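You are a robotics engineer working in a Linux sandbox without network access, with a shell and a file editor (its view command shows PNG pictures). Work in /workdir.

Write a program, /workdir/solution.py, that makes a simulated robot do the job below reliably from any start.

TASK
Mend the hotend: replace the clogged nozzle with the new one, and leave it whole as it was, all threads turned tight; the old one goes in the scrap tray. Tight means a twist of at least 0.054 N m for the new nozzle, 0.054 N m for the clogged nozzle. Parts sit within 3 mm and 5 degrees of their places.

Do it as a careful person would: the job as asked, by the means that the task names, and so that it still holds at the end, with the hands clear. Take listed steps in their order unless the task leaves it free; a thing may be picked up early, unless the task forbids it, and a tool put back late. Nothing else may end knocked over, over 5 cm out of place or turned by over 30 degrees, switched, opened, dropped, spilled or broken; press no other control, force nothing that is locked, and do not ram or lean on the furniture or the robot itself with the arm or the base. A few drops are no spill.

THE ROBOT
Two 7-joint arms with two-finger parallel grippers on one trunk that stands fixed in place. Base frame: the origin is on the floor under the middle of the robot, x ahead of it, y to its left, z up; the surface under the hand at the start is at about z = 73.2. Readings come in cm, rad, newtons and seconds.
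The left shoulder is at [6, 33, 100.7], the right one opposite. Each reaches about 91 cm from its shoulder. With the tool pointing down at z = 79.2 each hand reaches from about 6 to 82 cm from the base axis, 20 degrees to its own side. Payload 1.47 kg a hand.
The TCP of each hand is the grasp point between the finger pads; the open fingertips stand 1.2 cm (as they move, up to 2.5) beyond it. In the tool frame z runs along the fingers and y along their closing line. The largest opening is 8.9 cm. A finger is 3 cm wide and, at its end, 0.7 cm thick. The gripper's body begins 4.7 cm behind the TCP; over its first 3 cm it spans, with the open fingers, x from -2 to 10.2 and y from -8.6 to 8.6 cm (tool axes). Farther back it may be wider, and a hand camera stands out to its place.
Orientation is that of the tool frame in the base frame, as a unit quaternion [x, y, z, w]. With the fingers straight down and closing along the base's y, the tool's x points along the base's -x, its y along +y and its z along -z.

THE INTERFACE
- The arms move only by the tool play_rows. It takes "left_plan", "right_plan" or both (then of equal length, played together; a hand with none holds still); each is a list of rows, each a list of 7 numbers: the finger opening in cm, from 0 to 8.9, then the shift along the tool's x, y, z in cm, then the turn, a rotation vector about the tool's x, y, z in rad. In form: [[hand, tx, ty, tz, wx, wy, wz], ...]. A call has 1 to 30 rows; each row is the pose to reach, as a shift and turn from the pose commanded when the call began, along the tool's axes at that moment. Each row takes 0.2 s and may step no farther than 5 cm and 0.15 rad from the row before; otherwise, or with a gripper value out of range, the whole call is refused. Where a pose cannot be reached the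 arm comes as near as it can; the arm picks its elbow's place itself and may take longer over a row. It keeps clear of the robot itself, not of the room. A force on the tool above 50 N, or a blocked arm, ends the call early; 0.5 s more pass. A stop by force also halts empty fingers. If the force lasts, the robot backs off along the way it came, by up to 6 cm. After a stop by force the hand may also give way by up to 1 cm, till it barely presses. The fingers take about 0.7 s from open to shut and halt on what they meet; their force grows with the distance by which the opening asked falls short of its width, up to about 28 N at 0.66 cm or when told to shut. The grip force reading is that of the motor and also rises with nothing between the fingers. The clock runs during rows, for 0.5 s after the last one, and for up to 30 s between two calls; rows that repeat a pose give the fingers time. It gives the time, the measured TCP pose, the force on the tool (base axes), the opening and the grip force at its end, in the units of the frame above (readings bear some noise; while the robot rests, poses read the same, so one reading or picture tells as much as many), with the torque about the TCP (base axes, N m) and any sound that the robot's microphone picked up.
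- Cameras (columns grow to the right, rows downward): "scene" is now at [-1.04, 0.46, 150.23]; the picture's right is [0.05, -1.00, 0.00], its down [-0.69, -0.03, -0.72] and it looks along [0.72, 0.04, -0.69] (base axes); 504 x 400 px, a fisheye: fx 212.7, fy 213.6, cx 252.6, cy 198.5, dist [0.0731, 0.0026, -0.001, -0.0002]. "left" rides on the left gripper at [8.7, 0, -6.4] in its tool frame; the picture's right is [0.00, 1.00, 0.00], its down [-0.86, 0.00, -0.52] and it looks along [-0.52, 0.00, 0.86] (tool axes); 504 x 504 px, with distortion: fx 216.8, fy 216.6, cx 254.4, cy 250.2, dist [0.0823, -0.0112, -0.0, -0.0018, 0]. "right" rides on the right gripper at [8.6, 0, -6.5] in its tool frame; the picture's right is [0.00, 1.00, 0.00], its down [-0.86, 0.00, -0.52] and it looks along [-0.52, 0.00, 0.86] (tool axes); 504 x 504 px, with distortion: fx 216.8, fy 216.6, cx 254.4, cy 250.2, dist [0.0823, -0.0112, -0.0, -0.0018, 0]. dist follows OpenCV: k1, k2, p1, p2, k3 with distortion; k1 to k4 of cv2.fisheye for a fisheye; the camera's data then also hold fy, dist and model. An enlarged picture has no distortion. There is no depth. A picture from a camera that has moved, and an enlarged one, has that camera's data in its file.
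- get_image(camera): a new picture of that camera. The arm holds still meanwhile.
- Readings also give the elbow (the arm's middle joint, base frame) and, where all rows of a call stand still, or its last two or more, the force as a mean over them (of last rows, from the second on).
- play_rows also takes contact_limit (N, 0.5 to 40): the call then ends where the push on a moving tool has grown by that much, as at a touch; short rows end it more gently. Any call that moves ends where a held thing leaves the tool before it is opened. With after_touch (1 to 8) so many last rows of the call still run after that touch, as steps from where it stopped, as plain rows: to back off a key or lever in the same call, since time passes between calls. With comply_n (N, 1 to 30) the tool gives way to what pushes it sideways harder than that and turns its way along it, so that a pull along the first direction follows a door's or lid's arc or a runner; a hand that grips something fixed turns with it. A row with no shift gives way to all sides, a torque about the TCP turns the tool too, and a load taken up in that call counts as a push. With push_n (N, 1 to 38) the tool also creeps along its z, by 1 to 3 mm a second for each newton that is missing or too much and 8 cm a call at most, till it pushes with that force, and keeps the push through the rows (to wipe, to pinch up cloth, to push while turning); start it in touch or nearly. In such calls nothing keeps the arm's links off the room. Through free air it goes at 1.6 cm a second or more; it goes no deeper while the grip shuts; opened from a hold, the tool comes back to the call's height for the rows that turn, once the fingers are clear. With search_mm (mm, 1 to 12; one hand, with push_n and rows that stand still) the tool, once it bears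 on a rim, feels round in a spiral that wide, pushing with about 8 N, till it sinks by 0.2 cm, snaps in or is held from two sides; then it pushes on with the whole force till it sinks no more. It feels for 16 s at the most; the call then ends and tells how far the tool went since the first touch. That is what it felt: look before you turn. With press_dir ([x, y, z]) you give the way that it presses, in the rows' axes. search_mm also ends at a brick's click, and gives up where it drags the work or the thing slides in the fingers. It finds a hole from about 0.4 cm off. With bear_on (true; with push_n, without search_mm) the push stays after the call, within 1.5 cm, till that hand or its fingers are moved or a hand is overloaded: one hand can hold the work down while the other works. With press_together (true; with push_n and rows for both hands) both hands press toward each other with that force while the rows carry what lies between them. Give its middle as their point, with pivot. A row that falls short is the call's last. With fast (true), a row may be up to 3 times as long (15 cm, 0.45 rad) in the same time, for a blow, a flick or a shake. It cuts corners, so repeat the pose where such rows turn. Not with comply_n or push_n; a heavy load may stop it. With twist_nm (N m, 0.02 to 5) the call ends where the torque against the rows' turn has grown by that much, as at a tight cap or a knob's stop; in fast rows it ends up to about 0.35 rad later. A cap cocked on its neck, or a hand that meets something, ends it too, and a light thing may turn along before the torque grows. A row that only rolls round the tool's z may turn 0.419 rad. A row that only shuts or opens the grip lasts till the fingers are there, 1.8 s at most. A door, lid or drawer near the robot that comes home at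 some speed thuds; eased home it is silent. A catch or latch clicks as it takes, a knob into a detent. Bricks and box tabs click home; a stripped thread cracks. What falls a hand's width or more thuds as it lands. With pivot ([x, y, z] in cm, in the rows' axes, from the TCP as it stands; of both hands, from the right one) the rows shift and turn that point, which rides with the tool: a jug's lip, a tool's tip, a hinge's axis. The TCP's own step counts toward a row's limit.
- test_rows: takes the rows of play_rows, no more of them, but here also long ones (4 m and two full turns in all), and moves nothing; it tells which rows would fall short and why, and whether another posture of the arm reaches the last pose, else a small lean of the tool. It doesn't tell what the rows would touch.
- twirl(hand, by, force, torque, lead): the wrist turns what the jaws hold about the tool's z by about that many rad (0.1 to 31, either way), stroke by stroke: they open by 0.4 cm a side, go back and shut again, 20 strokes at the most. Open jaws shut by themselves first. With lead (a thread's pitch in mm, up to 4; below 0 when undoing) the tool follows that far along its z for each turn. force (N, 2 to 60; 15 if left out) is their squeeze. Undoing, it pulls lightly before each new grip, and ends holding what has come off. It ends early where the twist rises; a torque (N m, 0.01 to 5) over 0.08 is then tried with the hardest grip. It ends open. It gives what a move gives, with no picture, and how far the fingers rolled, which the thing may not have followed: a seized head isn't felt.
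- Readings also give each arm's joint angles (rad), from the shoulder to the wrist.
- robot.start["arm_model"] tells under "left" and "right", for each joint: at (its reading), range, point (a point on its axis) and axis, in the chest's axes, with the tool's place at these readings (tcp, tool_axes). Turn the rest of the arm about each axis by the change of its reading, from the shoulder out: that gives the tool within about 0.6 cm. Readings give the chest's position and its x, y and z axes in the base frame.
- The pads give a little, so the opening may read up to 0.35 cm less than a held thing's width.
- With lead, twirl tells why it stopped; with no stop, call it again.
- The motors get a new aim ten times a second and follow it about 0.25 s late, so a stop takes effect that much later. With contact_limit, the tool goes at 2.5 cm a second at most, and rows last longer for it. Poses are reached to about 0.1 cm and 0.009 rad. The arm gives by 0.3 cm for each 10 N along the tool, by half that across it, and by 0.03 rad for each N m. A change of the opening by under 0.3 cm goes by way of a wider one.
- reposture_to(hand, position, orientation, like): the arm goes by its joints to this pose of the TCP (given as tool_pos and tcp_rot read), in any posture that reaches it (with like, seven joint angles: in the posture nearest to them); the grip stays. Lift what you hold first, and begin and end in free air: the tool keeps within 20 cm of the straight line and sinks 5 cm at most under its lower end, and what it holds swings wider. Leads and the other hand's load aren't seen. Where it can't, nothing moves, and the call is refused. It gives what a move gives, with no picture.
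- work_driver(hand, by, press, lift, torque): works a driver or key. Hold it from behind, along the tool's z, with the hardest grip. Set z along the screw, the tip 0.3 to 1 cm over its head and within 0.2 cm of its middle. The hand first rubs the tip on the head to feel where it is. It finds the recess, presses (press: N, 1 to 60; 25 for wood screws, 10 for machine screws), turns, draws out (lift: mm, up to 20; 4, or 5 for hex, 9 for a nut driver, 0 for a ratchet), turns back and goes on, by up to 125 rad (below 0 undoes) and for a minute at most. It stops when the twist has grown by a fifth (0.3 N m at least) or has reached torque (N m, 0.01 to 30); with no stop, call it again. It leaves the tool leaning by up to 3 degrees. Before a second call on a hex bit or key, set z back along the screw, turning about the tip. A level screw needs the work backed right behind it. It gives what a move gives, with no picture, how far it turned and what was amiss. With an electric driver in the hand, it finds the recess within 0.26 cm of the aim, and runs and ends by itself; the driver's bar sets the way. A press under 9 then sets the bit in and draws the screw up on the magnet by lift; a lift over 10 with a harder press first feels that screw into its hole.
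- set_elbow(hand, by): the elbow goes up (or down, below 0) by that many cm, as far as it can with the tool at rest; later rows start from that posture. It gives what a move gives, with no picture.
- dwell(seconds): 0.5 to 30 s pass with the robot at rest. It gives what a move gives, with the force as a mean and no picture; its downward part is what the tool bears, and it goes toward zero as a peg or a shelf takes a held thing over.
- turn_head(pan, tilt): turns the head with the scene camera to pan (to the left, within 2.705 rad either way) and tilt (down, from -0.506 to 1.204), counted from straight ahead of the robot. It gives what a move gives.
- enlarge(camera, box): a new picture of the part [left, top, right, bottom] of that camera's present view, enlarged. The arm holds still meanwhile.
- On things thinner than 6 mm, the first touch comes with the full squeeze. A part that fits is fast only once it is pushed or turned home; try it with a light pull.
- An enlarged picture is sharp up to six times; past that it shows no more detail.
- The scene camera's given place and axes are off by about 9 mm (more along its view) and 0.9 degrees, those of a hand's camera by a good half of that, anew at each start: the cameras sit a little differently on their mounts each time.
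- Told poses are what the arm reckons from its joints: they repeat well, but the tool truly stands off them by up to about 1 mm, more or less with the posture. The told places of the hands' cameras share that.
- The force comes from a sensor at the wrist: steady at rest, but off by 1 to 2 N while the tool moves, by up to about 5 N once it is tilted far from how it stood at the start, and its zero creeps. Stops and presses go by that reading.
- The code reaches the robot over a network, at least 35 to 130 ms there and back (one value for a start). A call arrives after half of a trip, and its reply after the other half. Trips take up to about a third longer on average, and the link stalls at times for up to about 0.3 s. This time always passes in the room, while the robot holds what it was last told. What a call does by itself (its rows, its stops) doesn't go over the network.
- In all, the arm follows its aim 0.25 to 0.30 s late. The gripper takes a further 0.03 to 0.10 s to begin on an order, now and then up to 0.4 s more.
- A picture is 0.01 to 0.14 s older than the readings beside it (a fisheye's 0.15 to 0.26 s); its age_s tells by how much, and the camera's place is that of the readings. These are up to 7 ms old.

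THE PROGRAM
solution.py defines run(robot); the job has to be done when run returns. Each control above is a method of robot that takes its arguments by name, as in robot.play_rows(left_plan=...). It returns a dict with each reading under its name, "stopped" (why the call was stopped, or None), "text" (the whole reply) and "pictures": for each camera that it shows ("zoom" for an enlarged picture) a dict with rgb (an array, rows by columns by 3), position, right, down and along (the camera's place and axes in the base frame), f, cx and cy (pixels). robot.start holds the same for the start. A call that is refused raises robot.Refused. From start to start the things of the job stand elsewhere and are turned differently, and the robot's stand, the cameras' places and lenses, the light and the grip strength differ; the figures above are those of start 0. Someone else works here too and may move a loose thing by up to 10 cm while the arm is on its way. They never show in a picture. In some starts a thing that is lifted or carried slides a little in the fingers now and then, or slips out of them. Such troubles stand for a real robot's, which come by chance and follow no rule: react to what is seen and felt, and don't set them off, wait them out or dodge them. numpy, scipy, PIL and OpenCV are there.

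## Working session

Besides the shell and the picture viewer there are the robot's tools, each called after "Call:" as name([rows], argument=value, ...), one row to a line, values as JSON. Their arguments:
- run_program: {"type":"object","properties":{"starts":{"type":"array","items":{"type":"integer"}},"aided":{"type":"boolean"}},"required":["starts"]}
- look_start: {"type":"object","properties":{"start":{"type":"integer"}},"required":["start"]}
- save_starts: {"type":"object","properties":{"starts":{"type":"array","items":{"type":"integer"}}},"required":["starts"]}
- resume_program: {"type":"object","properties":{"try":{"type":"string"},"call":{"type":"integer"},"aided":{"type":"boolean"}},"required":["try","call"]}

Start 0 reads:
clock: 0.0
left_tool_pos: [43.62, 15.46, 106.83]
left_tcp_rot: [0.0, 1.0, 0.0, 0.0]
left_wrist_force: [0.0, 0.0, 0.0]
left_wrist_torque: [0.0, 0.0, 0.0]
left_finger_gap: 8.88
left_gripper_force: 0.0
left_joint angles: [0.934, -0.243, -0.436, 1.979, -0.103, 1.384, -2.613]
left_elbow: [6.31, 36.31, 130.3]
right_tool_pos: [43.12, -16.82, 103.01]
right_tcp_rot: [0.0, 1.0, 0.0, 0.0]
right_wrist_force: [0.0, 0.0, 0.0]
right_wrist_torque: [0.0, 0.0, 0.0]
right_finger_gap: 8.88
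right_gripper_force: 0.1
right_joint angles: [1.442, -0.419, -0.871, 2.107, -0.326, 1.326, -2.445]
right_elbow: [8.89, -42.29, 128.8]
chest position: [-0.0, 0.0, 100.73]
chest axes: [[1.0, 0.0004, 0.0], [-0.0004, 1.0, 0.0], [0.0, 0.0, 1.0]]
head pan, tilt: [0.051, 0.761]
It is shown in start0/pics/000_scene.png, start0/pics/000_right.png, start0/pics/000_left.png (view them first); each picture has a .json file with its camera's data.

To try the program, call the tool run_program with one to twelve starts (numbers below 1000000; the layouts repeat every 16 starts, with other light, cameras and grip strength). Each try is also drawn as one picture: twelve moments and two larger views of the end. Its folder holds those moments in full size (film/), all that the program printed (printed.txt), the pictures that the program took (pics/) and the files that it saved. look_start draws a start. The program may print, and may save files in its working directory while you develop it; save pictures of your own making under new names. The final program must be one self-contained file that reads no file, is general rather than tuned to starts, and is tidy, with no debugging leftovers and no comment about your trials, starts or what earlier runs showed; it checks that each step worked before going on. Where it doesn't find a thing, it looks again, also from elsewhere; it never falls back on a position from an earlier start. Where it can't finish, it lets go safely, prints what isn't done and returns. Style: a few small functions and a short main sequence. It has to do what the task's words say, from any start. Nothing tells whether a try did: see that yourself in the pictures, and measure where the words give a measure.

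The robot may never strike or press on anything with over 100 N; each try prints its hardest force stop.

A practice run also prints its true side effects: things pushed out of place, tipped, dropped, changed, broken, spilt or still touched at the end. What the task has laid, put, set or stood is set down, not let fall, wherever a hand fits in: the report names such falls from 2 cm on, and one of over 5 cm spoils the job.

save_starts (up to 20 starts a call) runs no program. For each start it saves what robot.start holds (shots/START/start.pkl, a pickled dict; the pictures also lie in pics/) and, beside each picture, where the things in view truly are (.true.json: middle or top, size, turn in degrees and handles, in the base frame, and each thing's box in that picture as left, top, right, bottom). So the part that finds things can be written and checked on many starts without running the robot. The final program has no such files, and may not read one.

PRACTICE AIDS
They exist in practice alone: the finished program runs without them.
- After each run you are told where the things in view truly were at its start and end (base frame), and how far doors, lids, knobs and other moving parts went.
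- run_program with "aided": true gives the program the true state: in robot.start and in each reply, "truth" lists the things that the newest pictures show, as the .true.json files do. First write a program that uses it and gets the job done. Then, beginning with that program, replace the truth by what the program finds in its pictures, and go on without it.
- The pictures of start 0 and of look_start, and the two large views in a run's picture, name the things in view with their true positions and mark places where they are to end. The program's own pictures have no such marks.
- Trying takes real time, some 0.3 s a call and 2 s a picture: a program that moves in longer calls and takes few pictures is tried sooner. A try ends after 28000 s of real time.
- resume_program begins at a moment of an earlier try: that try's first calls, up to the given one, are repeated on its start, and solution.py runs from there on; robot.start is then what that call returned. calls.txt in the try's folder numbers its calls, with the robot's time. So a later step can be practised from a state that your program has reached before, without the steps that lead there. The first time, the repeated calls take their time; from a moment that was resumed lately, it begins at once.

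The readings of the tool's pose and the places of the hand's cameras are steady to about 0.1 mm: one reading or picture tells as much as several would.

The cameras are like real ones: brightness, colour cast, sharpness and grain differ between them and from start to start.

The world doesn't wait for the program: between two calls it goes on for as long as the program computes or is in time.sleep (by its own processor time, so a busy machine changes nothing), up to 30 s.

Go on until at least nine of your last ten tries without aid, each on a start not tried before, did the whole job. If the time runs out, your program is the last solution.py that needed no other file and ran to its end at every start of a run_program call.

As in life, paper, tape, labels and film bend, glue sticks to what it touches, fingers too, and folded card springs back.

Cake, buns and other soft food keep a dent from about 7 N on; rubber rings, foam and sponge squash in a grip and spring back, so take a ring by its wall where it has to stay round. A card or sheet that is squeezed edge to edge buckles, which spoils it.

```bash
cd /workdir; ls -laR . | head -50; cat start0/pics/*.json; nproc; python3 -V
```

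```text
.:
total 16
drwxr-xr-x  4 agent agent 4096 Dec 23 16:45 .
drwxr-xr-x 22 root  root  4096 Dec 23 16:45 ..
drwxr-xr-x  2 agent agent 4096 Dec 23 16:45 pics
drwxr-xr-x  3 agent agent 4096 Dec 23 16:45 start0

./pics:
total 8
drwxr-xr-x 2 agent agent 4096 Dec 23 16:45 .
drwxr-xr-x 4 agent agent 4096 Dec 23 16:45 ..

./start0:
total 12
drwxr-xr-x 3 agent agent 4096 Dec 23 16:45 .
drwxr-xr-x 4 agent agent 4096 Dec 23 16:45 ..
drwxr-xr-x 2 agent agent 4096 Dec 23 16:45 pics

./start0/pics:
total 988
drwxr-xr-x 2 agent agent   4096 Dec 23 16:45 .
drwxr-xr-x 3 agent agent   4096 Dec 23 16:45 ..
-rw-r--r-- 1 agent agent    272 Jan  1  1970 000_left.json
-rw-r--r-- 1 agent agent 355670 Jan  1  1970 000_left.png
-rw-r--r-- 1 agent agent    271 Jan  1  1970 000_right.json
-rw-r--r-- 1 agent agent 315677 Jan  1  1970 000_right.png
-rw-r--r-- 1 agent agent    270 Jan  1  1970 000_scene.json
-rw-r--r-- 1 agent agent 315146 Jan  1  1970 000_scene.png
{"position": [34.93, 15.49, 113.28], "right": [-0.0005, 1.0, -0.0006], "down": [0.8558, 0.0007, 0.5172], "along": [0.5172, -0.0003, -0.8558], "f": 216.8, "cx": 254.4, "cy": 250.2, "fy": 216.6, "dist": [0.0823, -0.0112, -0.0, -0.0018, 0], "model": "radial", "age_s": 0.042}{"position": [34.48, -16.73, 109.44], "right": [-0.0009, 1.0, 0.0002], "down": [0.8559, 0.0007, 0.5172], "along": [0.5172, 0.0007, -0.8559], "f": 216.8, "cx": 254.4, "cy": 250.2, "fy": 216.6, "dist": [0.0823, -0.0112, -0.0, -0.0018, 0], "model": "radial", "age_s": 0.037}{"position": [-1.04, 0.46, 150.23], "right": [0.0506, -0.9987, 0.0], "down": [-0.6881, -0.0349, -0.7247], "along": [0.7238, 0.0367, -0.689], "f": 212.7, "cx": 252.6, "cy": 198.5, "fy": 213.6, "dist": [0.0731, 0.0026, -0.001, -0.0002], "model": "fisheye", "age_s": 0.237}2
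Python 3.13.15
```

View /workdir/start0/pics/000_scene.png

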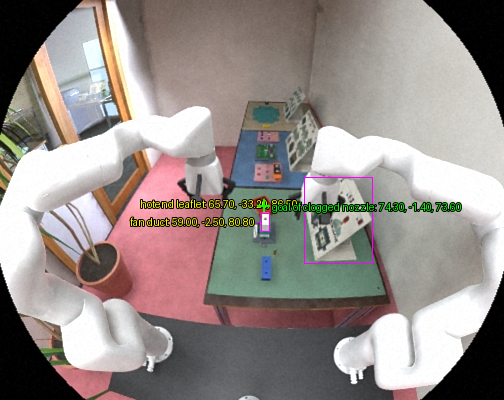

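View /workdir/start0/pics/000_right.png

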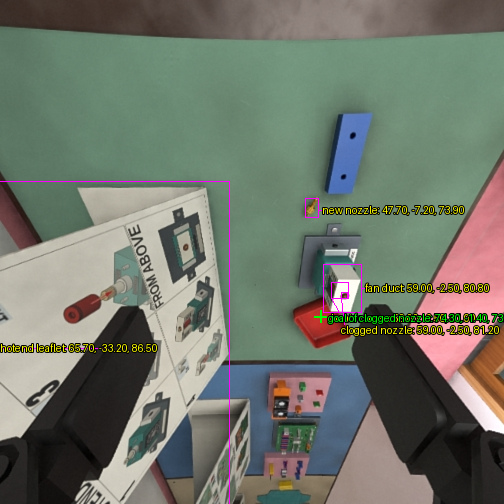

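View /workdir/start0/pics/000_left.png

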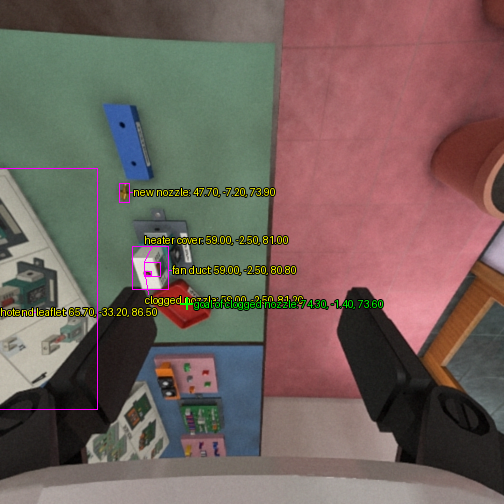

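Call:
save_starts(starts=[0,1,2,3,4,5,6,7,8,9,10,11,12,13,14,15])

```text
shots/0: start.pkl, pics/000_scene.true.json, pics/000_right.true.json, pics/000_left.true.json
shots/1: start.pkl, pics/000_scene.true.json, pics/000_right.true.json, pics/000_left.true.json
shots/2: start.pkl, pics/000_scene.true.json, pics/000_right.true.json, pics/000_left.true.json
shots/3: start.pkl, pics/000_scene.true.json, pics/000_right.true.json, pics/000_left.true.json
shots/4: start.pkl, pics/000_scene.true.json, pics/000_right.true.json, pics/000_left.true.json
shots/5: start.pkl, pics/000_scene.true.json, pics/000_right.true.json, pics/000_left.true.json
shots/6: start.pkl, pics/000_scene.true.json, pics/000_right.true.json, pics/000_left.true.json
shots/7: start.pkl, pics/000_scene.true.json, pics/000_right.true.json, pics/000_left.true.json
shots/8: start.pkl, pics/000_scene.true.json, pics/000_right.true.json, pics/000_left.true.json
shots/9: start.pkl, pics/000_scene.true.json, pics/000_right.true.json, pics/000_left.true.json
shots/10: start.pkl, pics/000_scene.true.json, pics/000_right.true.json, pics/000_left.true.json
shots/11: start.pkl, pics/000_scene.true.json, pics/000_right.true.json, pics/000_left.true.json
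shots/12: start.pkl, pics/000_scene.true.json, pics/000_right.true.json, pics/000_left.true.json
shots/13: start.pkl, pics/000_scene.true.json, pics/000_right.true.json, pics/000_left.true.json
shots/14: start.pkl, pics/000_scene.true.json, pics/000_right.true.json, pics/000_left.true.json
shots/15: start.pkl, pics/000_scene.true.json, pics/000_right.true.json, pics/000_left.true.json
```

Call:
look_start(start=1)

```text
clock: 0.0
left_tool_pos: [42.71, 17.86, 102.95]
left_tcp_rot: [0.0, 1.0, 0.0, 0.001]
left_wrist_force: [0.0, 0.0, 0.0]
left_wrist_torque: [0.0, 0.0, 0.0]
left_finger_gap: 8.89
left_gripper_force: 0.1
left_joint angles: [1.356, -0.428, -0.812, 2.135, -0.318, 1.323, -2.47]
left_elbow: [7.8, 42.5, 128.89]
right_tool_pos: [36.84, -13.35, 107.77]
right_tcp_rot: [0.0, 1.0, 0.0, 0.0]
right_wrist_force: [0.0, 0.0, 0.0]
right_wrist_torque: [0.0, 0.0, 0.0]
right_finger_gap: 8.89
right_gripper_force: 0.1
right_joint angles: [0.703, -0.386, -0.108, 2.101, -0.042, 1.424, -2.534]
right_elbow: [1.71, -37.39, 129.8]
chest position: [0.01, -0.0, 100.71]
chest axes: [[1.0, 0.0, 0.0], [0.0, 1.0, 0.0], [0.0, 0.0, 1.0]]
head pan, tilt: [-0.103, 1.004]
pictures: runs/002_start1/pics/000_scene.png, runs/002_start1/pics/000_right.png, runs/002_start1/pics/000_left.png
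```

```bash
cd /workdir; cat shots/0/pics/000_right.true.json; echo; cat shots/0/pics/000_scene.true.json; echo; ls shots/0/pics; python3 -c "
import pickle
d=pickle.load(open('shots/0/start.pkl','rb'))
for k,v in d.items():
    if k=='pictures':
        for c,p in v.items(): print(c,{a:(b if a!='rgb' else b.shape) for a,b in p.items()})
    else: print(k,v)
"
```

```text
{"time_s": 0.0, "things": [{"name": "new nozzle", "centre": [47.7, -7.2, 73.9], "size": [1.4, 1.4, 3.5], "yaw": 66.0, "tilt": 90, "foot_top_z": [73.1, 74.7], "box": [305, 198, 318, 217]}, {"name": "heater cover", "centre": [59.0, -2.5, 81.0], "size": [2.2, 2.2, 2.5], "yaw": -180.0, "tilt": 0, "foot_top_z": [79.8, 82.3], "box": [331, 282, 348, 298]}, {"name": "fan duct", "centre": [59.0, -2.5, 80.8], "size": [6.6, 3.2, 3.9], "yaw": -180.0, "tilt": 0, "foot_top_z": [78.8, 82.7], "box": [323, 264, 361, 312]}, {"name": "clogged nozzle", "centre": [59.0, -2.5, 81.2], "size": [1.4, 1.4, 3.5], "yaw": -180.0, "tilt": 0, "foot_top_z": [79.4, 82.9], "box": [341, 292, 347, 298]}, {"name": "scrap", "top": [74.3, -1.4, 73.6], "size": [11.4, 8.4], "yaw": -148.0}, {"name": "hotend leaflet", "centre": [65.7, -33.2, 86.5], "size": [42.0, 19.3, 26.5], "yaw": -178.0, "tilt": 0, "foot_top_z": [73.2, 99.7], "box": [-14, 181, 229, 517]}]}
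{"time_s": 0.0, "things": [{"name": "new nozzle", "centre": [47.7, -7.2, 73.9], "size": [1.4, 1.4, 3.5], "yaw": 66.0, "tilt": 90, "foot_top_z": [73.1, 74.7]}, {"name": "heater cover", "centre": [59.0, -2.5, 81.0], "size": [2.2, 2.2, 2.5], "yaw": -180.0, "tilt": 0, "foot_top_z": [79.8, 82.3]}, {"name": "fan duct", "centre": [59.0, -2.5, 80.8], "size": [6.6, 3.2, 3.9], "yaw": -180.0, "tilt": 0, "foot_top_z": [78.8, 82.7], "box": [261, 213, 269, 231]}, {"name": "clogged nozzle", "centre": [59.0, -2.5, 81.2], "size": [1.4, 1.4, 3.5], "yaw": -180.0, "tilt": 0, "foot_top_z": [79.4, 82.9]}, {"name": "scrap", "top": [74.3, -1.4, 73.6], "size": [11.4, 8.4], "yaw": -148.0}, {"name": "hotend leaflet", "centre": [65.7, -33.2, 86.5], "size": [42.0, 19.3, 26.5], "yaw": -178.0, "tilt": 0, "foot_top_z": [73.2, 99.7], "box": [304, 177, 372, 263]}]}
000_left.json
000_left.png
000_left.true.json
000_right.json
000_right.png
000_right.true.json
000_scene.json
000_scene.png
000_scene.true.json
stopped None
text clock: 0.0
left_tool_pos: [43.62, 15.46, 106.83]
left_tcp_rot: [0.0, 1.0, 0.0, 0.0]
left_wrist_force: [0.0, 0.0, 0.0]
left_wrist_torque: [0.0, 0.0, 0.0]
left_finger_gap: 8.88
left_gripper_force: 0.0
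left_joint angles: [0.934, -0.243, -0.436, 1.979, -0.103, 1.384, -2.613]
left_elbow: [6.31, 36.31, 130.3]
right_tool_pos: [43.12, -16.82, 103.01]
right_tcp_rot: [0.0, 1.0, 0.0, 0.0]
right_wrist_force: [0.0, 0.0, 0.0]
right_wrist_torque: [0.0, 0.0, 0.0]
right_finger_gap: 8.88
right_gripper_force: 0.1
right_joint angles: [1.442, -0.419, -0.871, 2.107, -0.326, 1.326, -2.445]
right_elbow: [8.89, -42.29, 128.8]
chest position: [-0.0, 0.0, 100.73]
chest axes: [[1.0, 0.0004, 0.0], [-0.0004, 1.0, 0.0], [0.0, 0.0, 1.0]]
head pan, tilt: [0.051, 0.761]
clock 0.0
left_tool_pos [43.62, 15.46, 106.83]
left_tcp_rot [0.0, 1.0, 0.0, 0.0]
left_wrist_force [0.0, 0.0, 0.0]
left_wrist_torque [0.0, 0.0, 0.0]
left_finger_gap 8.88
left_gripper_force 0.0
left_joint angles [0.934, -0.243, -0.436, 1.979, -0.103, 1.384, -2.613]
left_elbow [6.31, 36.31, 130.3]
right_tool_pos [43.12, -16.82, 103.01]
right_tcp_rot [0.0, 1.0, 0.0, 0.0]
right_wrist_force [0.0, 0.0, 0.0]
right_wrist_torque [0.0, 0.0, 0.0]
right_finger_gap 8.88
right_gripper_force 0.1
right_joint angles [1.442, -0.419, -0.871, 2.107, -0.326, 1.326, -2.445]
right_elbow [8.89, -42.29, 128.8]
chest position [-0.0, 0.0, 100.73]
chest axes [[1.0, 0.0004, 0.0], [-0.0004, 1.0, 0.0], [0.0, 0.0, 1.0]]
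head pan, tilt [0.051, 0.761]
scene {'position': array([ -1.04,   0.46, 150.23]), 'right': array([ 0.0506, -0.9987,  0.    ]), 'down': array([-0.6881, -0.0349, -0.7247]), 'along': array([ 0.7238,  0.0367, -0.689 ]), 'f': 212.7, 'cx': 252.6, 'cy': 198.5, 'fy': 213.6, 'dist': array([ 0.0731,  0.0026, -0.001 , -0.0002]), 'model': 'fisheye', 'age_s': 0.237, 'rgb': (400, 504, 3)}
right {'position': array([ 34.48, -16.73, 109.44]), 'right': array([-9.e-04,  1.e+00,  2.e-04]), 'down': array([8.559e-01, 7.000e-04, 5.172e-01]), 'along': array([ 5.172e-01,  7.000e-04, -8.559e-01]), 'f': 216.8, 'cx': 254.4, 'cy': 250.2, 'fy': 216.6, 'dist': array([ 0.0823, -0.0112, -0.    , -0.0018,  0.    ]), 'model': 'radial', 'age_s': 0.037, 'rgb': (504, 504, 3)}
left {'position': array([ 34.93,  15.49, 113.28]), 'right': array([-5.e-04,  1.e+00, -6.e-04]), 'down': array([8.558e-01, 7.000e-04, 5.172e-01]), 'along': array([ 5.172e-01, -3.000e-04, -8.558e-01]), 'f': 216.8, 'cx': 254.4, 'cy': 250.2, 'fy': 216.6, 'dist': array([ 0.0823, -0.0112, -0.    , -0.0018,  0.    ]), 'model': 'radial', 'age_s': 0.042, 'rgb': (504, 504, 3)}
arm_model {'left': {'at': [0.93445, -0.24312, -0.43668, 1.97903, -0.1035, 1.38405, -2.61346], 'range': [[-3.05433, 3.05433], [-2.02458, 2.05949], [-3.05433, 3.05433], [-0.05236, 3.15905], [-3.05433, 3.05433], [-1.65806, 3.10669], [-3.05433, 3.05433]], 'point': [[6.0, 33.0, 0.0], [6.0, 33.0, 0.0], [1.81, 38.67, 28.44], [6.34, 36.28, 29.58], [37.04, 19.28, 30.82], [37.04, 19.28, 30.82], [43.61, 15.45, 21.12]], 'axis': [[0.0, 0.0, -1.0], [0.8043, 0.5942, 0.0], [0.1431, -0.1936, -0.9706], [0.4849, 0.8686, -0.1018], [-0.8487, 0.4954, 0.1851], [0.5041, 0.8636, -0.0002], [-0.0004, 0.0005, 1.0]], 'slides': [False, False, False, False, False, False, False], 'tcp': [43.62, 15.44, 6.14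], 'tool_axes': [[-1.0, 0.0001, -0.0004], [0.0001, 1.0, -0.0005], [0.0004, -0.0005, -1.0]]}, 'right': {'at': [1.44112, -0.41905, -0.87057, 2.10731, -0.3262, 1.32628, -2.44468], 'range': [[-3.05433, 3.05433], [-2.02458, 2.05949], [-3.05433, 3.05433], [-0.05236, 3.15905], [-3.05433, 3.05433], [-1.65806, 3.10669], [-3.05433, 3.05433]], 'point': [[6.0, -33.0, 0.0], [6.0, -33.0, 0.0], [4.46, -44.82, 26.76], [8.84, -42.28, 28.14], [37.28, -21.71, 26.99], [37.28, -21.71, 26.99], [43.11, -16.83, 17.3]], 'axis': [[0.0, 0.0, 1.0], [-0.9916, 0.1294, 0.0], [-0.0527, -0.4035, 0.9135], [-0.5485, 0.7761, 0.3112], [0.7442, 0.6228, -0.2415], [-0.6418, 0.7669, 0.0002], [0.0003, 0.0005, -1.0]], 'slides': [False, False, False, False, False, False, False], 'tcp': [43.12, -16.83, 2.32], 'tool_axes': [[-1.0, 0.0, -0.0003], [0.0, 1.0, 0.0005], [0.0003, 0.0005, -1.0]]}}
```

View /workdir/runs/002_start1/pics/000_scene.png

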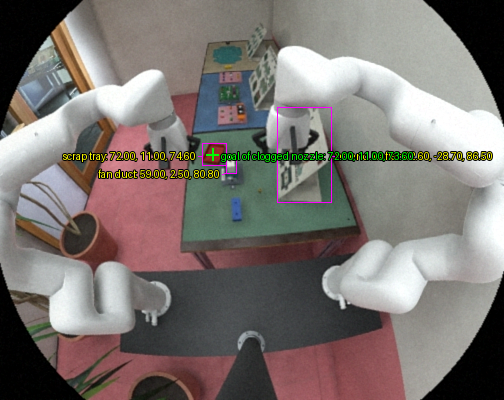

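View /workdir/runs/002_start1/pics/000_right.png

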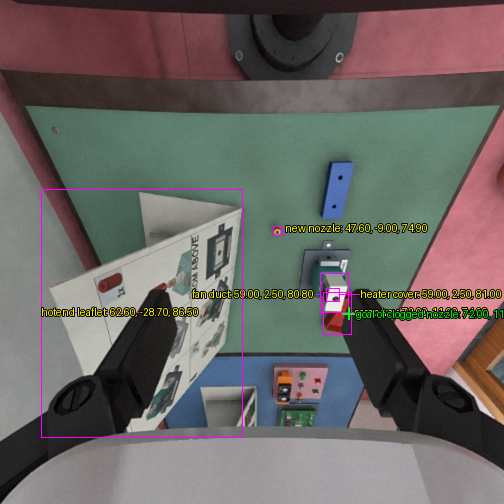

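```bash
cd /workdir; python3 -c "
import json,pickle
for s in range(16):
    T={}
    for c in ['scene','left','right']:
        for t in json.load(open(f'shots/{s}/pics/000_{c}.true.json'))['things']:
            T[t['name']]=t
    d=pickle.load(open(f'shots/{s}/start.pkl','rb'))
    print(s,d['left_tool_pos'],d['right_tool_pos'],d['head pan, tilt'])
    for n,t in sorted(T.items()):
        print('   ',n,t.get('centre',t.get('top')),t['size'],t['yaw'],t.get('tilt'),t.get('foot_top_z'))
"
cat > solution.py <<'E'
def run(robot):
    robot.enlarge(camera="scene", box=[290,165,390,275])
    robot.enlarge(camera="scene", box=[230,190,300,290])
    robot.enlarge(camera="right", box=[280,190,400,360])
    robot.enlarge(camera="right", box=[290,100,390,230])
    robot.enlarge(camera="left", box=[110,190,220,340])
E
```

```text
0 [43.62, 15.46, 106.83] [43.12, -16.82, 103.01] [0.051, 0.761]
    clogged nozzle [59.0, -2.5, 81.2] [1.4, 1.4, 3.5] -180.0 0 [79.4, 82.9]
    fan duct [59.0, -2.5, 80.8] [6.6, 3.2, 3.9] -180.0 0 [78.8, 82.7]
    heater cover [59.0, -2.5, 81.0] [2.2, 2.2, 2.5] -180.0 0 [79.8, 82.3]
    hotend leaflet [65.7, -33.2, 86.5] [42.0, 19.3, 26.5] -178.0 0 [73.2, 99.7]
    new nozzle [47.7, -7.2, 73.9] [1.4, 1.4, 3.5] 66.0 90 [73.1, 74.7]
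    scrap [74.3, -1.4, 73.6] [11.4, 8.4] -148.0 None None
1 [42.71, 17.86, 102.95] [36.84, -13.35, 107.77] [-0.103, 1.004]
    clogged nozzle [59.0, 2.5, 81.2] [1.4, 1.4, 3.5] 180.0 0 [79.4, 82.9]
    fan duct [59.0, 2.5, 80.8] [6.6, 3.2, 3.9] -180.0 0 [78.8, 82.7]
    heater cover [59.0, 2.5, 81.0] [2.2, 2.2, 2.5] -180.0 0 [79.8, 82.3]
    hotend leaflet [62.6, -28.7, 86.5] [42.0, 19.3, 26.5] 171.0 0 [73.2, 99.7]
    new nozzle [47.6, -9.0, 74.9] [1.4, 1.4, 3.5] -52.0 0 [73.2, 76.7]
    scrap [72.0, 11.0, 73.6] [11.4, 8.4] 163.0 None None
    scrap tray [72.0, 11.0, 74.6] [12.0, 9.0, 2.8] 163.0 0 [73.2, 76.0]
2 [37.69, 10.7, 108.54] [40.16, -23.04, 107.64] [-0.408, 0.969]
    fan duct [72.5, -16.0, 80.8] [6.6, 3.2, 3.9] -90.0 0 [78.8, 82.7]
    heater cover [72.5, -16.0, 81.0] [2.2, 2.2, 2.5] -90.0 0 [79.8, 82.3]
    new nozzle [79.4, -21.3, 74.9] [1.4, 1.4, 3.5] -131.0 0 [73.2, 76.7]
    scrap [63.0, 2.6, 73.6] [11.4, 8.4] -78.0 None None
    scrap tray [63.0, 2.6, 74.6] [12.0, 9.0, 2.8] -78.0 0 [73.2, 76.0]
3 [45.59, 8.0, 104.89] [40.41, -37.32, 106.9] [-0.197, 0.78]
    fan duct [72.5, -26.0, 80.8] [6.6, 3.2, 3.9] -90.0 0 [78.8, 82.7]
    flat fuse [68.3, 22.0, 75.0] [1.9, 0.5, 1.9] 0.0 0 [74.0, 75.9]
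    heater cover [72.5, -26.0, 81.0] [2.2, 2.2, 2.5] -90.0 0 [79.8, 82.3]
    new nozzle [79.9, -35.2, 74.9] [1.4, 1.4, 3.5] 117.0 0 [73.2, 76.7]
    scrap [66.3, -3.8, 73.6] [11.4, 8.4] -81.0 None None
    scrap tray [66.3, -3.8, 74.6] [12.0, 9.0, 2.8] -81.0 0 [73.2, 76.0]
    terminal plug [73.3, 24.8, 74.9] [1.6, 1.5, 2.1] -90.0 0 [73.9, 76.0]
4 [42.97, 17.19, 106.0] [35.75, -15.84, 108.85] [0.133, 0.906]
    clogged nozzle [59.0, 2.5, 81.2] [1.4, 1.4, 3.5] 180.0 0 [79.4, 82.9]
    fan duct [59.0, 2.5, 80.8] [6.6, 3.2, 3.9] -180.0 0 [78.8, 82.7]
    heater cover [59.0, 2.5, 81.0] [2.2, 2.2, 2.5] -180.0 0 [79.8, 82.3]
    hotend leaflet [69.5, -26.6, 86.5] [42.0, 19.3, 26.5] -173.0 0 [73.2, 99.7]
    new nozzle [38.7, 3.7, 75.3] [1.4, 1.4, 3.5] 101.0 4 [73.5, 77.1]
    scrap [74.9, 11.0, 73.6] [11.4, 8.4] -179.0 None None
5 [36.79, 13.53, 111.39] [44.23, -13.58, 102.59] [0.016, 0.859]
    clogged nozzle [59.0, 2.5, 81.2] [1.4, 1.4, 3.5] 180.0 0 [79.4, 82.9]
    fan duct [59.0, 2.5, 80.8] [6.6, 3.2, 3.9] -180.0 0 [78.8, 82.7]
    heater cover [59.0, 2.5, 81.0] [2.2, 2.2, 2.5] -180.0 0 [79.8, 82.3]
    hotend leaflet [57.5, -26.2, 86.5] [42.0, 19.3, 26.5] 170.0 0 [73.2, 99.7]
    new nozzle [46.5, -8.6, 74.9] [1.4, 1.4, 3.5] 13.0 0 [73.2, 76.7]
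    scrap [75.3, 0.1, 73.6] [11.4, 8.4] -162.0 None None
    scrap tray [75.3, 0.1, 74.6] [12.0, 9.0, 2.8] -162.0 0 [73.2, 76.0]
6 [41.73, 20.01, 104.95] [43.78, -14.92, 101.23] [0.101, 0.871]
    clogged nozzle [59.0, 2.5, 81.2] [1.4, 1.4, 3.5] -180.0 0 [79.4, 82.9]
    fan duct [59.0, 2.5, 80.8] [6.6, 3.2, 3.9] -180.0 0 [78.8, 82.7]
    heater cover [59.0, 2.5, 81.0] [2.2, 2.2, 2.5] -180.0 0 [79.8, 82.3]
    hotend leaflet [72.4, -19.6, 86.5] [42.0, 19.3, 26.5] -176.0 0 [73.2, 99.7]
    new nozzle [47.6, 0.3, 74.9] [1.4, 1.4, 3.5] 148.0 0 [73.2, 76.7]
    scrap [66.1, 12.2, 73.6] [11.4, 8.4] 158.0 None None
    scrap tray [66.1, 12.2, 74.6] [12.0, 9.0, 2.8] 158.0 0 [73.2, 76.0]
7 [35.01, 17.48, 111.01] [43.57, -15.51, 106.04] [0.398, 0.545]
    clogged nozzle [59.0, 2.5, 81.2] [1.4, 1.4, 3.5] 180.0 0 [79.4, 82.9]
    fan duct [59.0, 2.5, 80.8] [6.6, 3.2, 3.9] -180.0 0 [78.8, 82.7]
    heater cover [59.0, 2.5, 81.0] [2.2, 2.2, 2.5] -180.0 0 [79.8, 82.3]
    hotend leaflet [63.7, -18.7, 86.5] [42.0, 19.3, 26.5] -176.0 0 [73.2, 99.7]
    new nozzle [53.2, 14.9, 74.9] [1.4, 1.4, 3.5] -121.0 0 [73.2, 76.7]
    scrap [72.3, 10.3, 73.6] [11.4, 8.4] -147.0 None None
8 [43.12, 16.81, 105.89] [43.32, -16.41, 103.91] [0.599, 0.503]
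    clogged nozzle [59.0, -2.5, 81.2] [1.4, 1.4, 3.5] -180.0 0 [79.4, 82.9]
    fan duct [59.0, -2.5, 80.8] [6.6, 3.2, 3.9] -180.0 0 [78.8, 82.7]
    heater cover [59.0, -2.5, 81.0] [2.2, 2.2, 2.5] -180.0 0 [79.8, 82.3]
    hotend leaflet [65.9, -23.4, 86.5] [42.0, 19.3, 26.5] 176.0 0 [73.2, 99.7]
    new nozzle [49.2, 5.1, 74.9] [1.4, 1.4, 3.5] -44.0 0 [73.2, 76.7]
    scrap [79.1, 1.9, 73.6] [11.4, 8.4] 145.0 None None
9 [42.64, 17.98, 103.76] [35.26, -17.04, 109.38] [-0.26, 1.042]
    clogged nozzle [59.0, 2.5, 81.2] [1.4, 1.4, 3.5] -180.0 0 [79.4, 82.9]
    fan duct [59.0, 2.5, 80.8] [6.6, 3.2, 3.9] -180.0 0 [78.8, 82.7]
    heater cover [59.0, 2.5, 81.0] [2.2, 2.2, 2.5] -180.0 0 [79.8, 82.3]
    hotend leaflet [58.6, -20.4, 86.5] [42.0, 19.3, 26.5] -173.0 0 [73.2, 99.7]
    new nozzle [50.9, 2.1, 75.3] [1.4, 1.4, 3.5] -98.0 0 [73.6, 77.1]
    scrap [79.5, 0.0, 73.6] [11.4, 8.4] -167.0 None None
10 [36.68, 13.74, 107.66] [44.48, -12.7, 101.64] [-0.546, 0.663]
    clogged nozzle [59.0, 2.5, 81.2] [1.4, 1.4, 3.5] 180.0 0 [79.4, 82.9]
    fan duct [59.0, 2.5, 80.8] [6.6, 3.2, 3.9] -180.0 0 [78.8, 82.7]
    heater cover [59.0, 2.5, 81.0] [2.2, 2.2, 2.5] -180.0 0 [79.8, 82.3]
    hotend leaflet [71.3, -18.7, 86.5] [42.0, 19.3, 26.5] 173.0 0 [73.2, 99.7]
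    new nozzle [32.5, 0.6, 73.9] [1.4, 1.4, 3.5] 82.0 90 [72.9, 74.9]
    scrap [81.3, 4.1, 73.6] [11.4, 8.4] 176.0 None None
11 [43.19, 16.51, 105.54] [44.45, -12.89, 102.69] [0.154, 1.084]
    clogged nozzle [54.0, 2.5, 81.2] [1.4, 1.4, 3.5] 180.0 0 [79.4, 82.9]
    fan duct [54.0, 2.5, 80.8] [6.6, 3.2, 3.9] -180.0 0 [78.8, 82.7]
    heater cover [54.0, 2.5, 81.0] [2.2, 2.2, 2.5] -180.0 0 [79.8, 82.3]
    hotend leaflet [57.9, -22.2, 86.5] [42.0, 19.3, 26.5] -179.0 0 [73.2, 99.7]
    new nozzle [64.3, -1.0, 74.9] [1.4, 1.4, 3.5] 27.0 0 [73.2, 76.7]
    scrap [65.4, 12.8, 73.6] [11.4, 8.4] -168.0 None None
    scrap tray [65.4, 12.8, 74.6] [12.0, 9.0, 2.8] -168.0 0 [73.2, 76.0]
12 [43.55, 15.64, 105.16] [41.62, -20.21, 108.15] [-0.099, 0.969]
    clogged nozzle [59.0, 2.5, 81.2] [1.4, 1.4, 3.5] -180.0 0 [79.4, 82.9]
    fan duct [59.0, 2.5, 80.8] [6.6, 3.2, 3.9] -180.0 0 [78.8, 82.7]
    heater cover [59.0, 2.5, 81.0] [2.2, 2.2, 2.5] -180.0 0 [79.8, 82.3]
    hotend leaflet [67.6, -28.5, 86.5] [42.0, 19.3, 26.5] -180.0 0 [73.2, 99.7]
    new nozzle [70.6, 10.4, 74.9] [1.4, 1.4, 3.5] 133.0 0 [73.2, 76.7]
    scrap [71.3, -11.4, 73.6] [11.4, 8.4] -174.0 None None
13 [41.57, 20.29, 107.06] [36.18, -15.0, 111.25] [0.443, 0.85]
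    fan duct [59.0, 2.5, 80.8] [6.6, 3.2, 3.9] -180.0 0 [78.8, 82.7]
    heater cover [59.0, 2.5, 81.0] [2.2, 2.2, 2.5] -180.0 0 [79.8, 82.3]
    hotend leaflet [67.8, -26.4, 86.5] [42.0, 19.3, 26.5] 175.0 0 [73.2, 99.7]
    new nozzle [54.8, -6.9, 74.9] [1.4, 1.4, 3.5] 84.0 0 [73.2, 76.7]
    scrap [81.2, -0.2, 73.6] [11.4, 8.4] -173.0 None None
14 [36.49, 14.15, 110.96] [36.77, -13.61, 109.17] [0.131, 0.859]
    fan duct [59.0, 2.5, 80.8] [6.6, 3.2, 3.9] -180.0 0 [78.8, 82.7]
    heater cover [59.0, 2.5, 81.0] [2.2, 2.2, 2.5] -180.0 0 [79.8, 82.3]
    hotend leaflet [56.0, -24.5, 86.5] [42.0, 19.3, 26.5] -169.0 0 [73.2, 99.7]
    new nozzle [47.7, 10.6, 74.9] [1.4, 1.4, 3.5] 149.0 0 [73.2, 76.7]
    scrap [81.2, 2.0, 73.6] [11.4, 8.4] -148.0 None None
15 [43.11, 16.87, 105.52] [41.88, -19.67, 108.84] [0.072, 0.824]
    clogged nozzle [59.0, 2.5, 81.2] [1.4, 1.4, 3.5] -180.0 0 [79.4, 82.9]
    fan duct [59.0, 2.5, 80.8] [6.6, 3.2, 3.9] -180.0 0 [78.8, 82.7]
    heater cover [59.0, 2.5, 81.0] [2.2, 2.2, 2.5] -180.0 0 [79.8, 82.3]
    hotend leaflet [64.7, -25.7, 86.5] [42.0, 19.3, 26.5] 165.0 0 [73.2, 99.7]
    new nozzle [46.6, -8.7, 74.9] [1.4, 1.4, 3.5] 159.0 0 [73.2, 76.7]
    scrap [73.9, 6.8, 73.6] [11.4, 8.4] -171.0 None None
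```

Call:
run_program(starts=[0], aided=true)

```text
start 0: the program ran to its end; ended at 0 s after 5 calls; force stops 0; side effects: none; picture: runs/003_start0/film.png
truly, at the start (base frame, cm): new nozzle middle [47.7, -7.2, 73.9], turned 66.0 degrees; heater cover middle [59.0, -2.5, 81.0], turned -180.0 degrees; fan duct middle [59.0, -2.5, 80.8], turned -180.0 degrees; clogged nozzle middle [59.0, -2.5, 81.2], turned -180.0 degrees; scrap top [74.3, -1.4, 73.6], turned -148.0 degrees; hotend leaflet middle [65.7, -33.2, 86.5], turned -178.0 degrees
truly, at the end (base frame, cm): new nozzle middle [47.7, -7.2, 73.9], turned 66.0 degrees; heater cover middle [59.0, -2.5, 81.0], turned -180.0 degrees; fan duct middle [59.0, -2.5, 80.8], turned -180.0 degrees; clogged nozzle middle [59.0, -2.5, 81.2], turned -180.0 degrees; scrap top [74.3, -1.4, 73.6], turned -148.0 degrees; hotend leaflet middle [65.7, -33.2, 86.5], turned -178.0 degrees
```

```bash
cd /workdir; ls -R runs/003_start0; cat runs/003_start0/calls.txt; cat runs/003_start0/pics/*zoom*.json
```

```text
runs/003_start0:
calls.txt
film
film.png
pics
printed.txt
solution.py

runs/003_start0/film:
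00_0s.png
01_0s.png
02_0s.png
03_0s.png
04_0s.png
05_0s.png
06_0s.png
07_0s.png
08_0s.png
09_0s.png
10_0s.png
11_0s.png

runs/003_start0/pics:
000_left.json
000_left.png
000_right.json
000_right.png
000_scene.json
000_scene.png
001_zoom.json
001_zoom.png
002_zoom.json
002_zoom.png
003_zoom.json
003_zoom.png
004_zoom.json
004_zoom.png
005_zoom.json
005_zoom.png
1 0.1 s enlarge
2 0.1 s enlarge
3 0.3 s enlarge
4 0.3 s enlarge
5 0.4 s enlarge
{"position": [-1.04, 0.47, 150.23], "right": [0.0503, -0.9987, 0.0], "down": [-0.6882, -0.0347, -0.7247], "along": [0.7238, 0.0364, -0.689], "f": 846.5, "cx": -142.7, "cy": 149.8, "age_s": 0.24}{"position": [-1.04, 0.46, 150.23], "right": [0.0502, -0.9987, 0.0], "down": [-0.6882, -0.0346, -0.7247], "along": [0.7238, 0.0364, -0.689], "f": 1016.0, "cx": 187.9, "cy": 40.5, "age_s": 0.253}{"position": [34.48, -16.75, 109.45], "right": [0.0001, 1.0, 0.0004], "down": [0.856, -0.0002, 0.517], "along": [0.517, 0.0003, -0.856], "f": 652.2, "cx": 1.5, "cy": 179.9, "age_s": 0.029}{"position": [34.48, -16.75, 109.45], "right": [-0.0001, 1.0, 0.0004], "down": [0.8559, -0.0001, 0.5171], "along": [0.5171, 0.0004, -0.8559], "f": 870.9, "cx": -82.9, "cy": 582.9, "age_s": 0.042}{"position": [34.94, 15.47, 113.28], "right": [-0.0, 1.0, -0.0007], "down": [0.8558, 0.0003, 0.5172], "along": [0.5172, -0.0006, -0.8558], "f": 737.0, "cx": 546.3, "cy": 203.0, "age_s": 0.047}
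```

View /workdir/runs/003_start0/film.png

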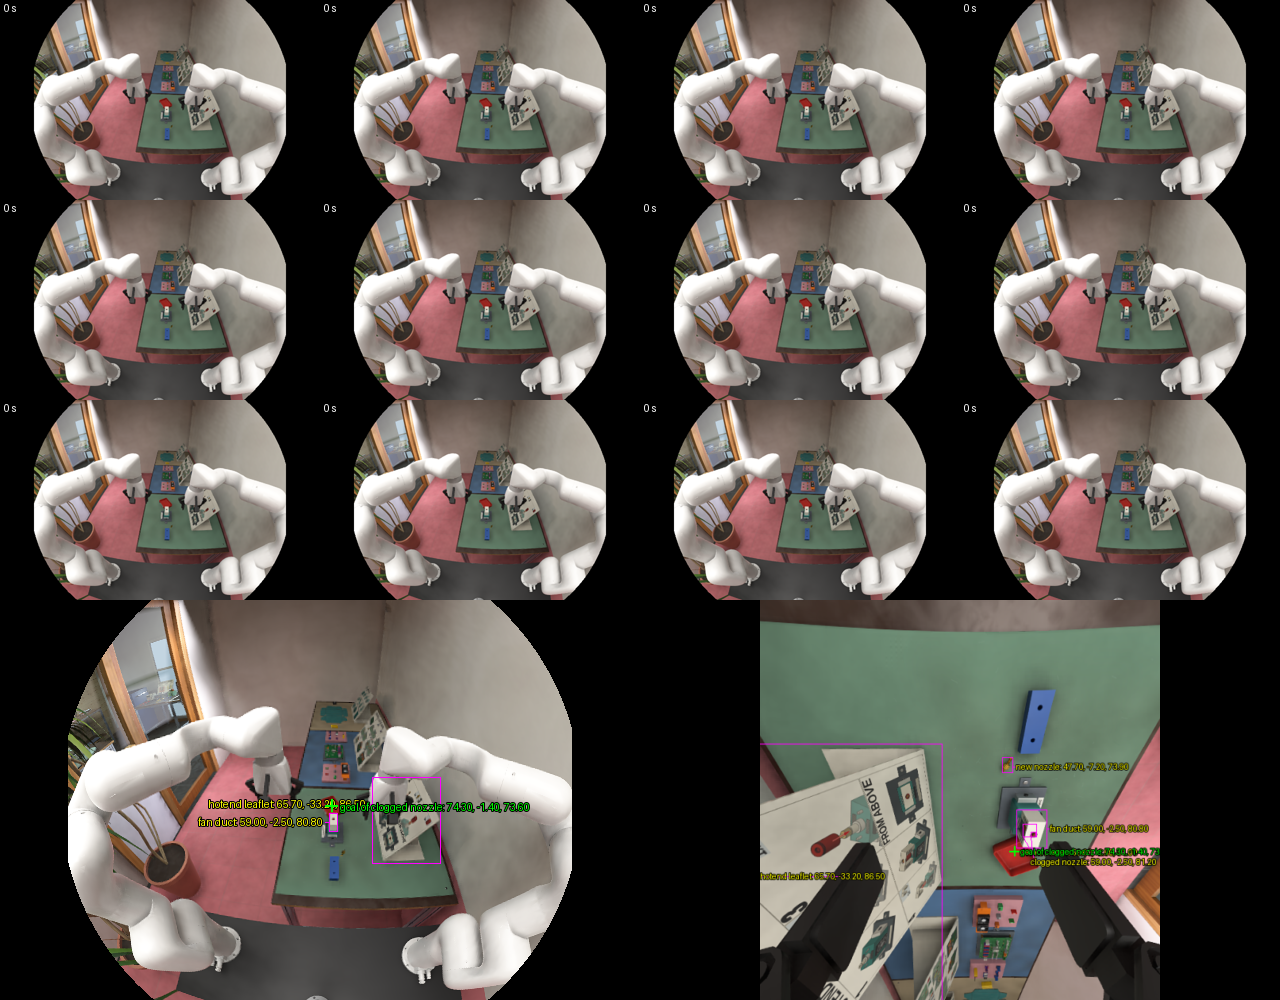

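View /workdir/runs/003_start0/pics/001_zoom.png

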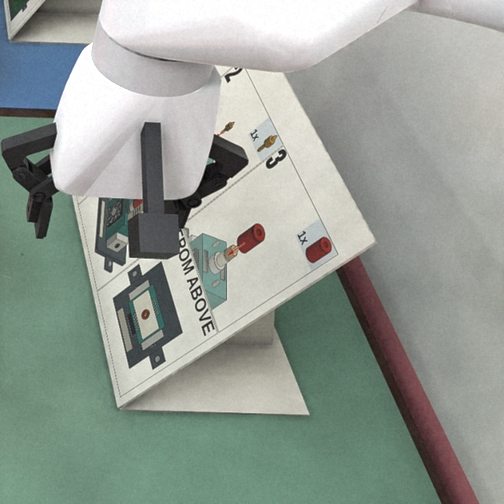

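View /workdir/runs/003_start0/pics/003_zoom.png

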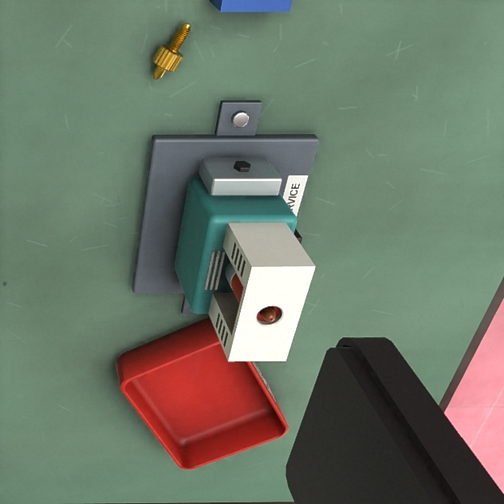

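View /workdir/runs/003_start0/pics/004_zoom.png

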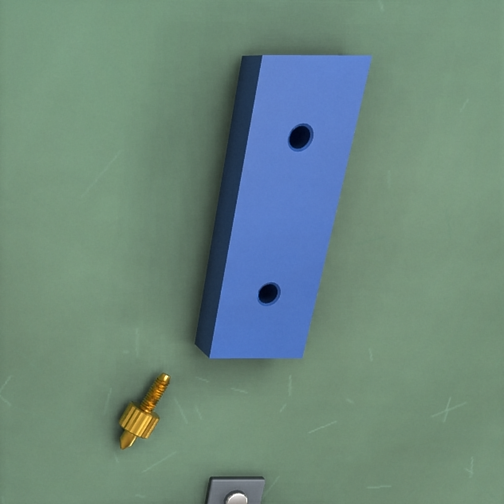

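View /workdir/runs/003_start0/pics/005_zoom.png

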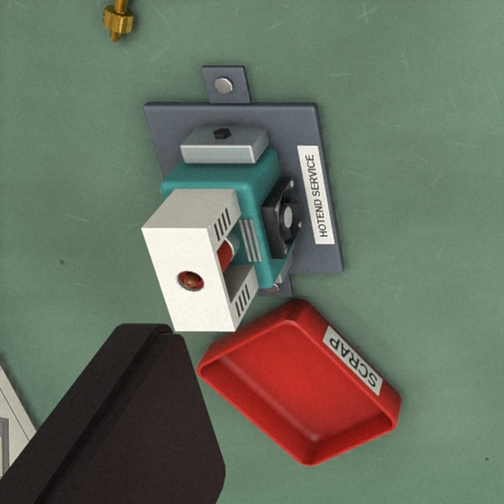

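```bash
cd /workdir; mkdir -p dev; cat > dev/lib0.py <<'E'
import numpy as np, cv2
from scipy.spatial.transform import Rotation as Rot

DOWN = np.array([[-1.,0,0],[0,1,0],[0,0,-1]])
def Rz(a): return Rot.from_rotvec([0,0,a]).as_matrix()
def down(yaw=0., tilt=0.):
    """yaw about base z, tilt: the fingers swing forward"""
    return Rz(yaw) @ Rot.from_rotvec([0,-tilt,0]).as_matrix() @ DOWN

class Arm:
    def __init__(s, robot, side):
        s.r, s.side = robot, side
        s.take(robot.start); s.sync(); s.grip = min(8.9, s.gap)
    def take(s, rep):
        s.rep = rep
        s.pos = np.array(rep[s.side+'_tool_pos']); s.rot = Rot.from_quat(rep[s.side+'_tcp_rot']).as_matrix()
        s.gap = rep[s.side+'_finger_gap']; s.force = np.array(rep[s.side+'_wrist_force']); s.torque=np.array(rep[s.side+'_wrist_torque'])
        s.q = np.array(rep[s.side+'_joint angles'])
        return rep
    def sync(s): s.p, s.R = s.pos.copy(), s.rot.copy()
    def play(s, rows, **k):
        return s.take(s.r.play_rows(**{s.side+'_plan': [list(map(float,r)) for r in rows]}, **k))
    def move(s, p=None, R=None, grip=None, step=4., astep=.14, hold=0, **k):
        p = s.p if p is None else np.array(p, float); R = s.R if R is None else R
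        if grip is not None: s.grip = grip
        while True:
            d = s.R.T @ (p - s.p); w = Rot.from_matrix(s.R.T @ R).as_rotvec()
            n = max(1, int(np.ceil(max(np.linalg.norm(d)/step, np.linalg.norm(w)/astep))))
            m = min(n, 30-hold)
            rows = [[s.grip, *(d*i/n), *(w*i/n)] for i in range(1, m+1)]
            rows += [rows[-1]]*hold
            rep = s.play(rows, **k)
            if rep['stopped']:
                s.sync(); print('stopped:', rep['stopped']); return rep
            s.p = s.p + s.R @ (d*m/n); s.R = s.R @ Rot.from_rotvec(w*m/n).as_matrix()
            if m == n: return rep
    def show(s, tag=''):
        print(tag, 't', s.rep['clock'], 'pos', s.pos, 'cmd', s.p.round(2), 'gap', s.gap, 'gf', s.rep[s.side+'_gripper_force'], 'F', s.force, 'T', s.torque, 'q', s.q)
E
cat > dev/m.py <<'E'
def run(robot):
    L, R = Arm(robot,'left'), Arm(robot,'right')
    R.move([25,-35,108])
    rep=L.move([60,-3,104], down(-np.pi/2, .5))
    print(rep['text']); print(rep.keys(), rep['pictures'].keys())
    robot.get_image(camera='left')
    robot.enlarge(camera='left', box=[100,100,400,400])
    for b in ([100,100,250,250],[250,100,400,250],[100,220,250,370],[250,220,400,370]):
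        robot.enlarge(camera='left', box=b)
E
cat dev/lib0.py dev/m.py > solution.py
```

```text
(no output)
```

Call:
run_program(starts=[0], aided=true)

```text
start 0: the program ran to its end; ended at 4 s after 8 calls; force stops 0; side effects: none; picture: runs/004_start0/film.png
truly, at the start (base frame, cm): new nozzle middle [47.7, -7.2, 73.9], turned 66.0 degrees; heater cover middle [59.0, -2.5, 81.0], turned -180.0 degrees; fan duct middle [59.0, -2.5, 80.8], turned -180.0 degrees; clogged nozzle middle [59.0, -2.5, 81.2], turned -180.0 degrees; scrap top [74.3, -1.4, 73.6], turned -148.0 degrees; hotend leaflet middle [65.7, -33.2, 86.5], turned -178.0 degrees
truly, at the end (base frame, cm): new nozzle middle [47.7, -7.2, 73.9], turned 66.0 degrees; heater cover middle [59.0, -2.5, 81.0], turned -180.0 degrees; fan duct middle [59.0, -2.5, 80.8], turned -180.0 degrees; clogged nozzle middle [59.0, -2.5, 81.2], turned -180.0 degrees; scrap top [74.3, -1.4, 73.6], turned -148.0 degrees; hotend leaflet middle [65.7, -33.2, 86.5], turned -178.0 degrees; scrap tray middle [74.3, -1.4, 74.6], turned -148.0 degrees
stopped: stopped in row 3 (right hand): the arm was blocked (forearm on something outside); the commanded pose is now the measured one
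stopped: stopped in row 7 (left hand): the arm was blocked; the commanded pose is now the measured one
clock: 3.7
left_tool_pos: [49.87, 8.57, 106.14]
left_tcp_rot: [0.284, 0.953, -0.071, 0.073]
left_wrist_force: [0.2, -0.8, 0.1]
left_wrist_torque: [0.11, 0.05, -0.01]
left_finger_gap: 8.88
left_gripper_force: 0.2
left_joint angles: [1.883, -0.29, -1.276, 1.89, -0.201, 1.155, -3.063]
left_elbow: [12.91, 37.99, 129.2]
right_tool_pos: [41.68, -18.19, 103.36]
right_tcp_rot: [-0.004, 1.0, -0.004, 0.004]
right_wrist_force: [0.2, 0.0, 0.4]
right_wrist_torque: [0.0, 0.02, 0.0]
right_finger_gap: 8.88
right_gripper_force: 0.1
right_joint angles: [1.337, -0.469, -0.77, 2.157, -0.34, 1.346, -2.447]
right_elbow: [7.3, -43.5, 128.5]
left joints allow a turn about the tool's z of: [0.524, -6.283]
the left upper arm leant on something, up to 42 N
chest position: [0.02, -0.04, 100.73]
chest axes: [[1.0, -0.0001, -0.0002], [0.0001, 1.0, 0.0005], [0.0002, -0.0005, 1.0]]
head pan, tilt: [0.051, 0.761]
hardest press of base, trunk or arm so far: 44 N
stops so far: 2
stopped in row 7 (left hand): the arm was blocked; the commanded pose is now the measured one
dict_keys(['stopped', 'text', 'clock', 'left_tool_pos', 'left_tcp_rot', 'left_wrist_force', 'left_wrist_torque', 'left_finger_gap', 'left_gripper_force', 'left_joint angles', 'left_elbow', 'right_tool_pos', 'right_tcp_rot', 'right_wrist_force', 'right_wrist_torque', 'right_finger_gap', 'right_gripper_force', 'right_joint angles', 'right_elbow', "left joints allow a turn about the tool's z of", 'the left upper arm leant on something, up to 42 N', 'chest position', 'chest axes', 'head pan, tilt', 'hardest press of base, trunk or arm so far', 'stops so far', 'stopped in row 7 (left hand)', 'truth', 'pictures']) dict_keys([])
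```

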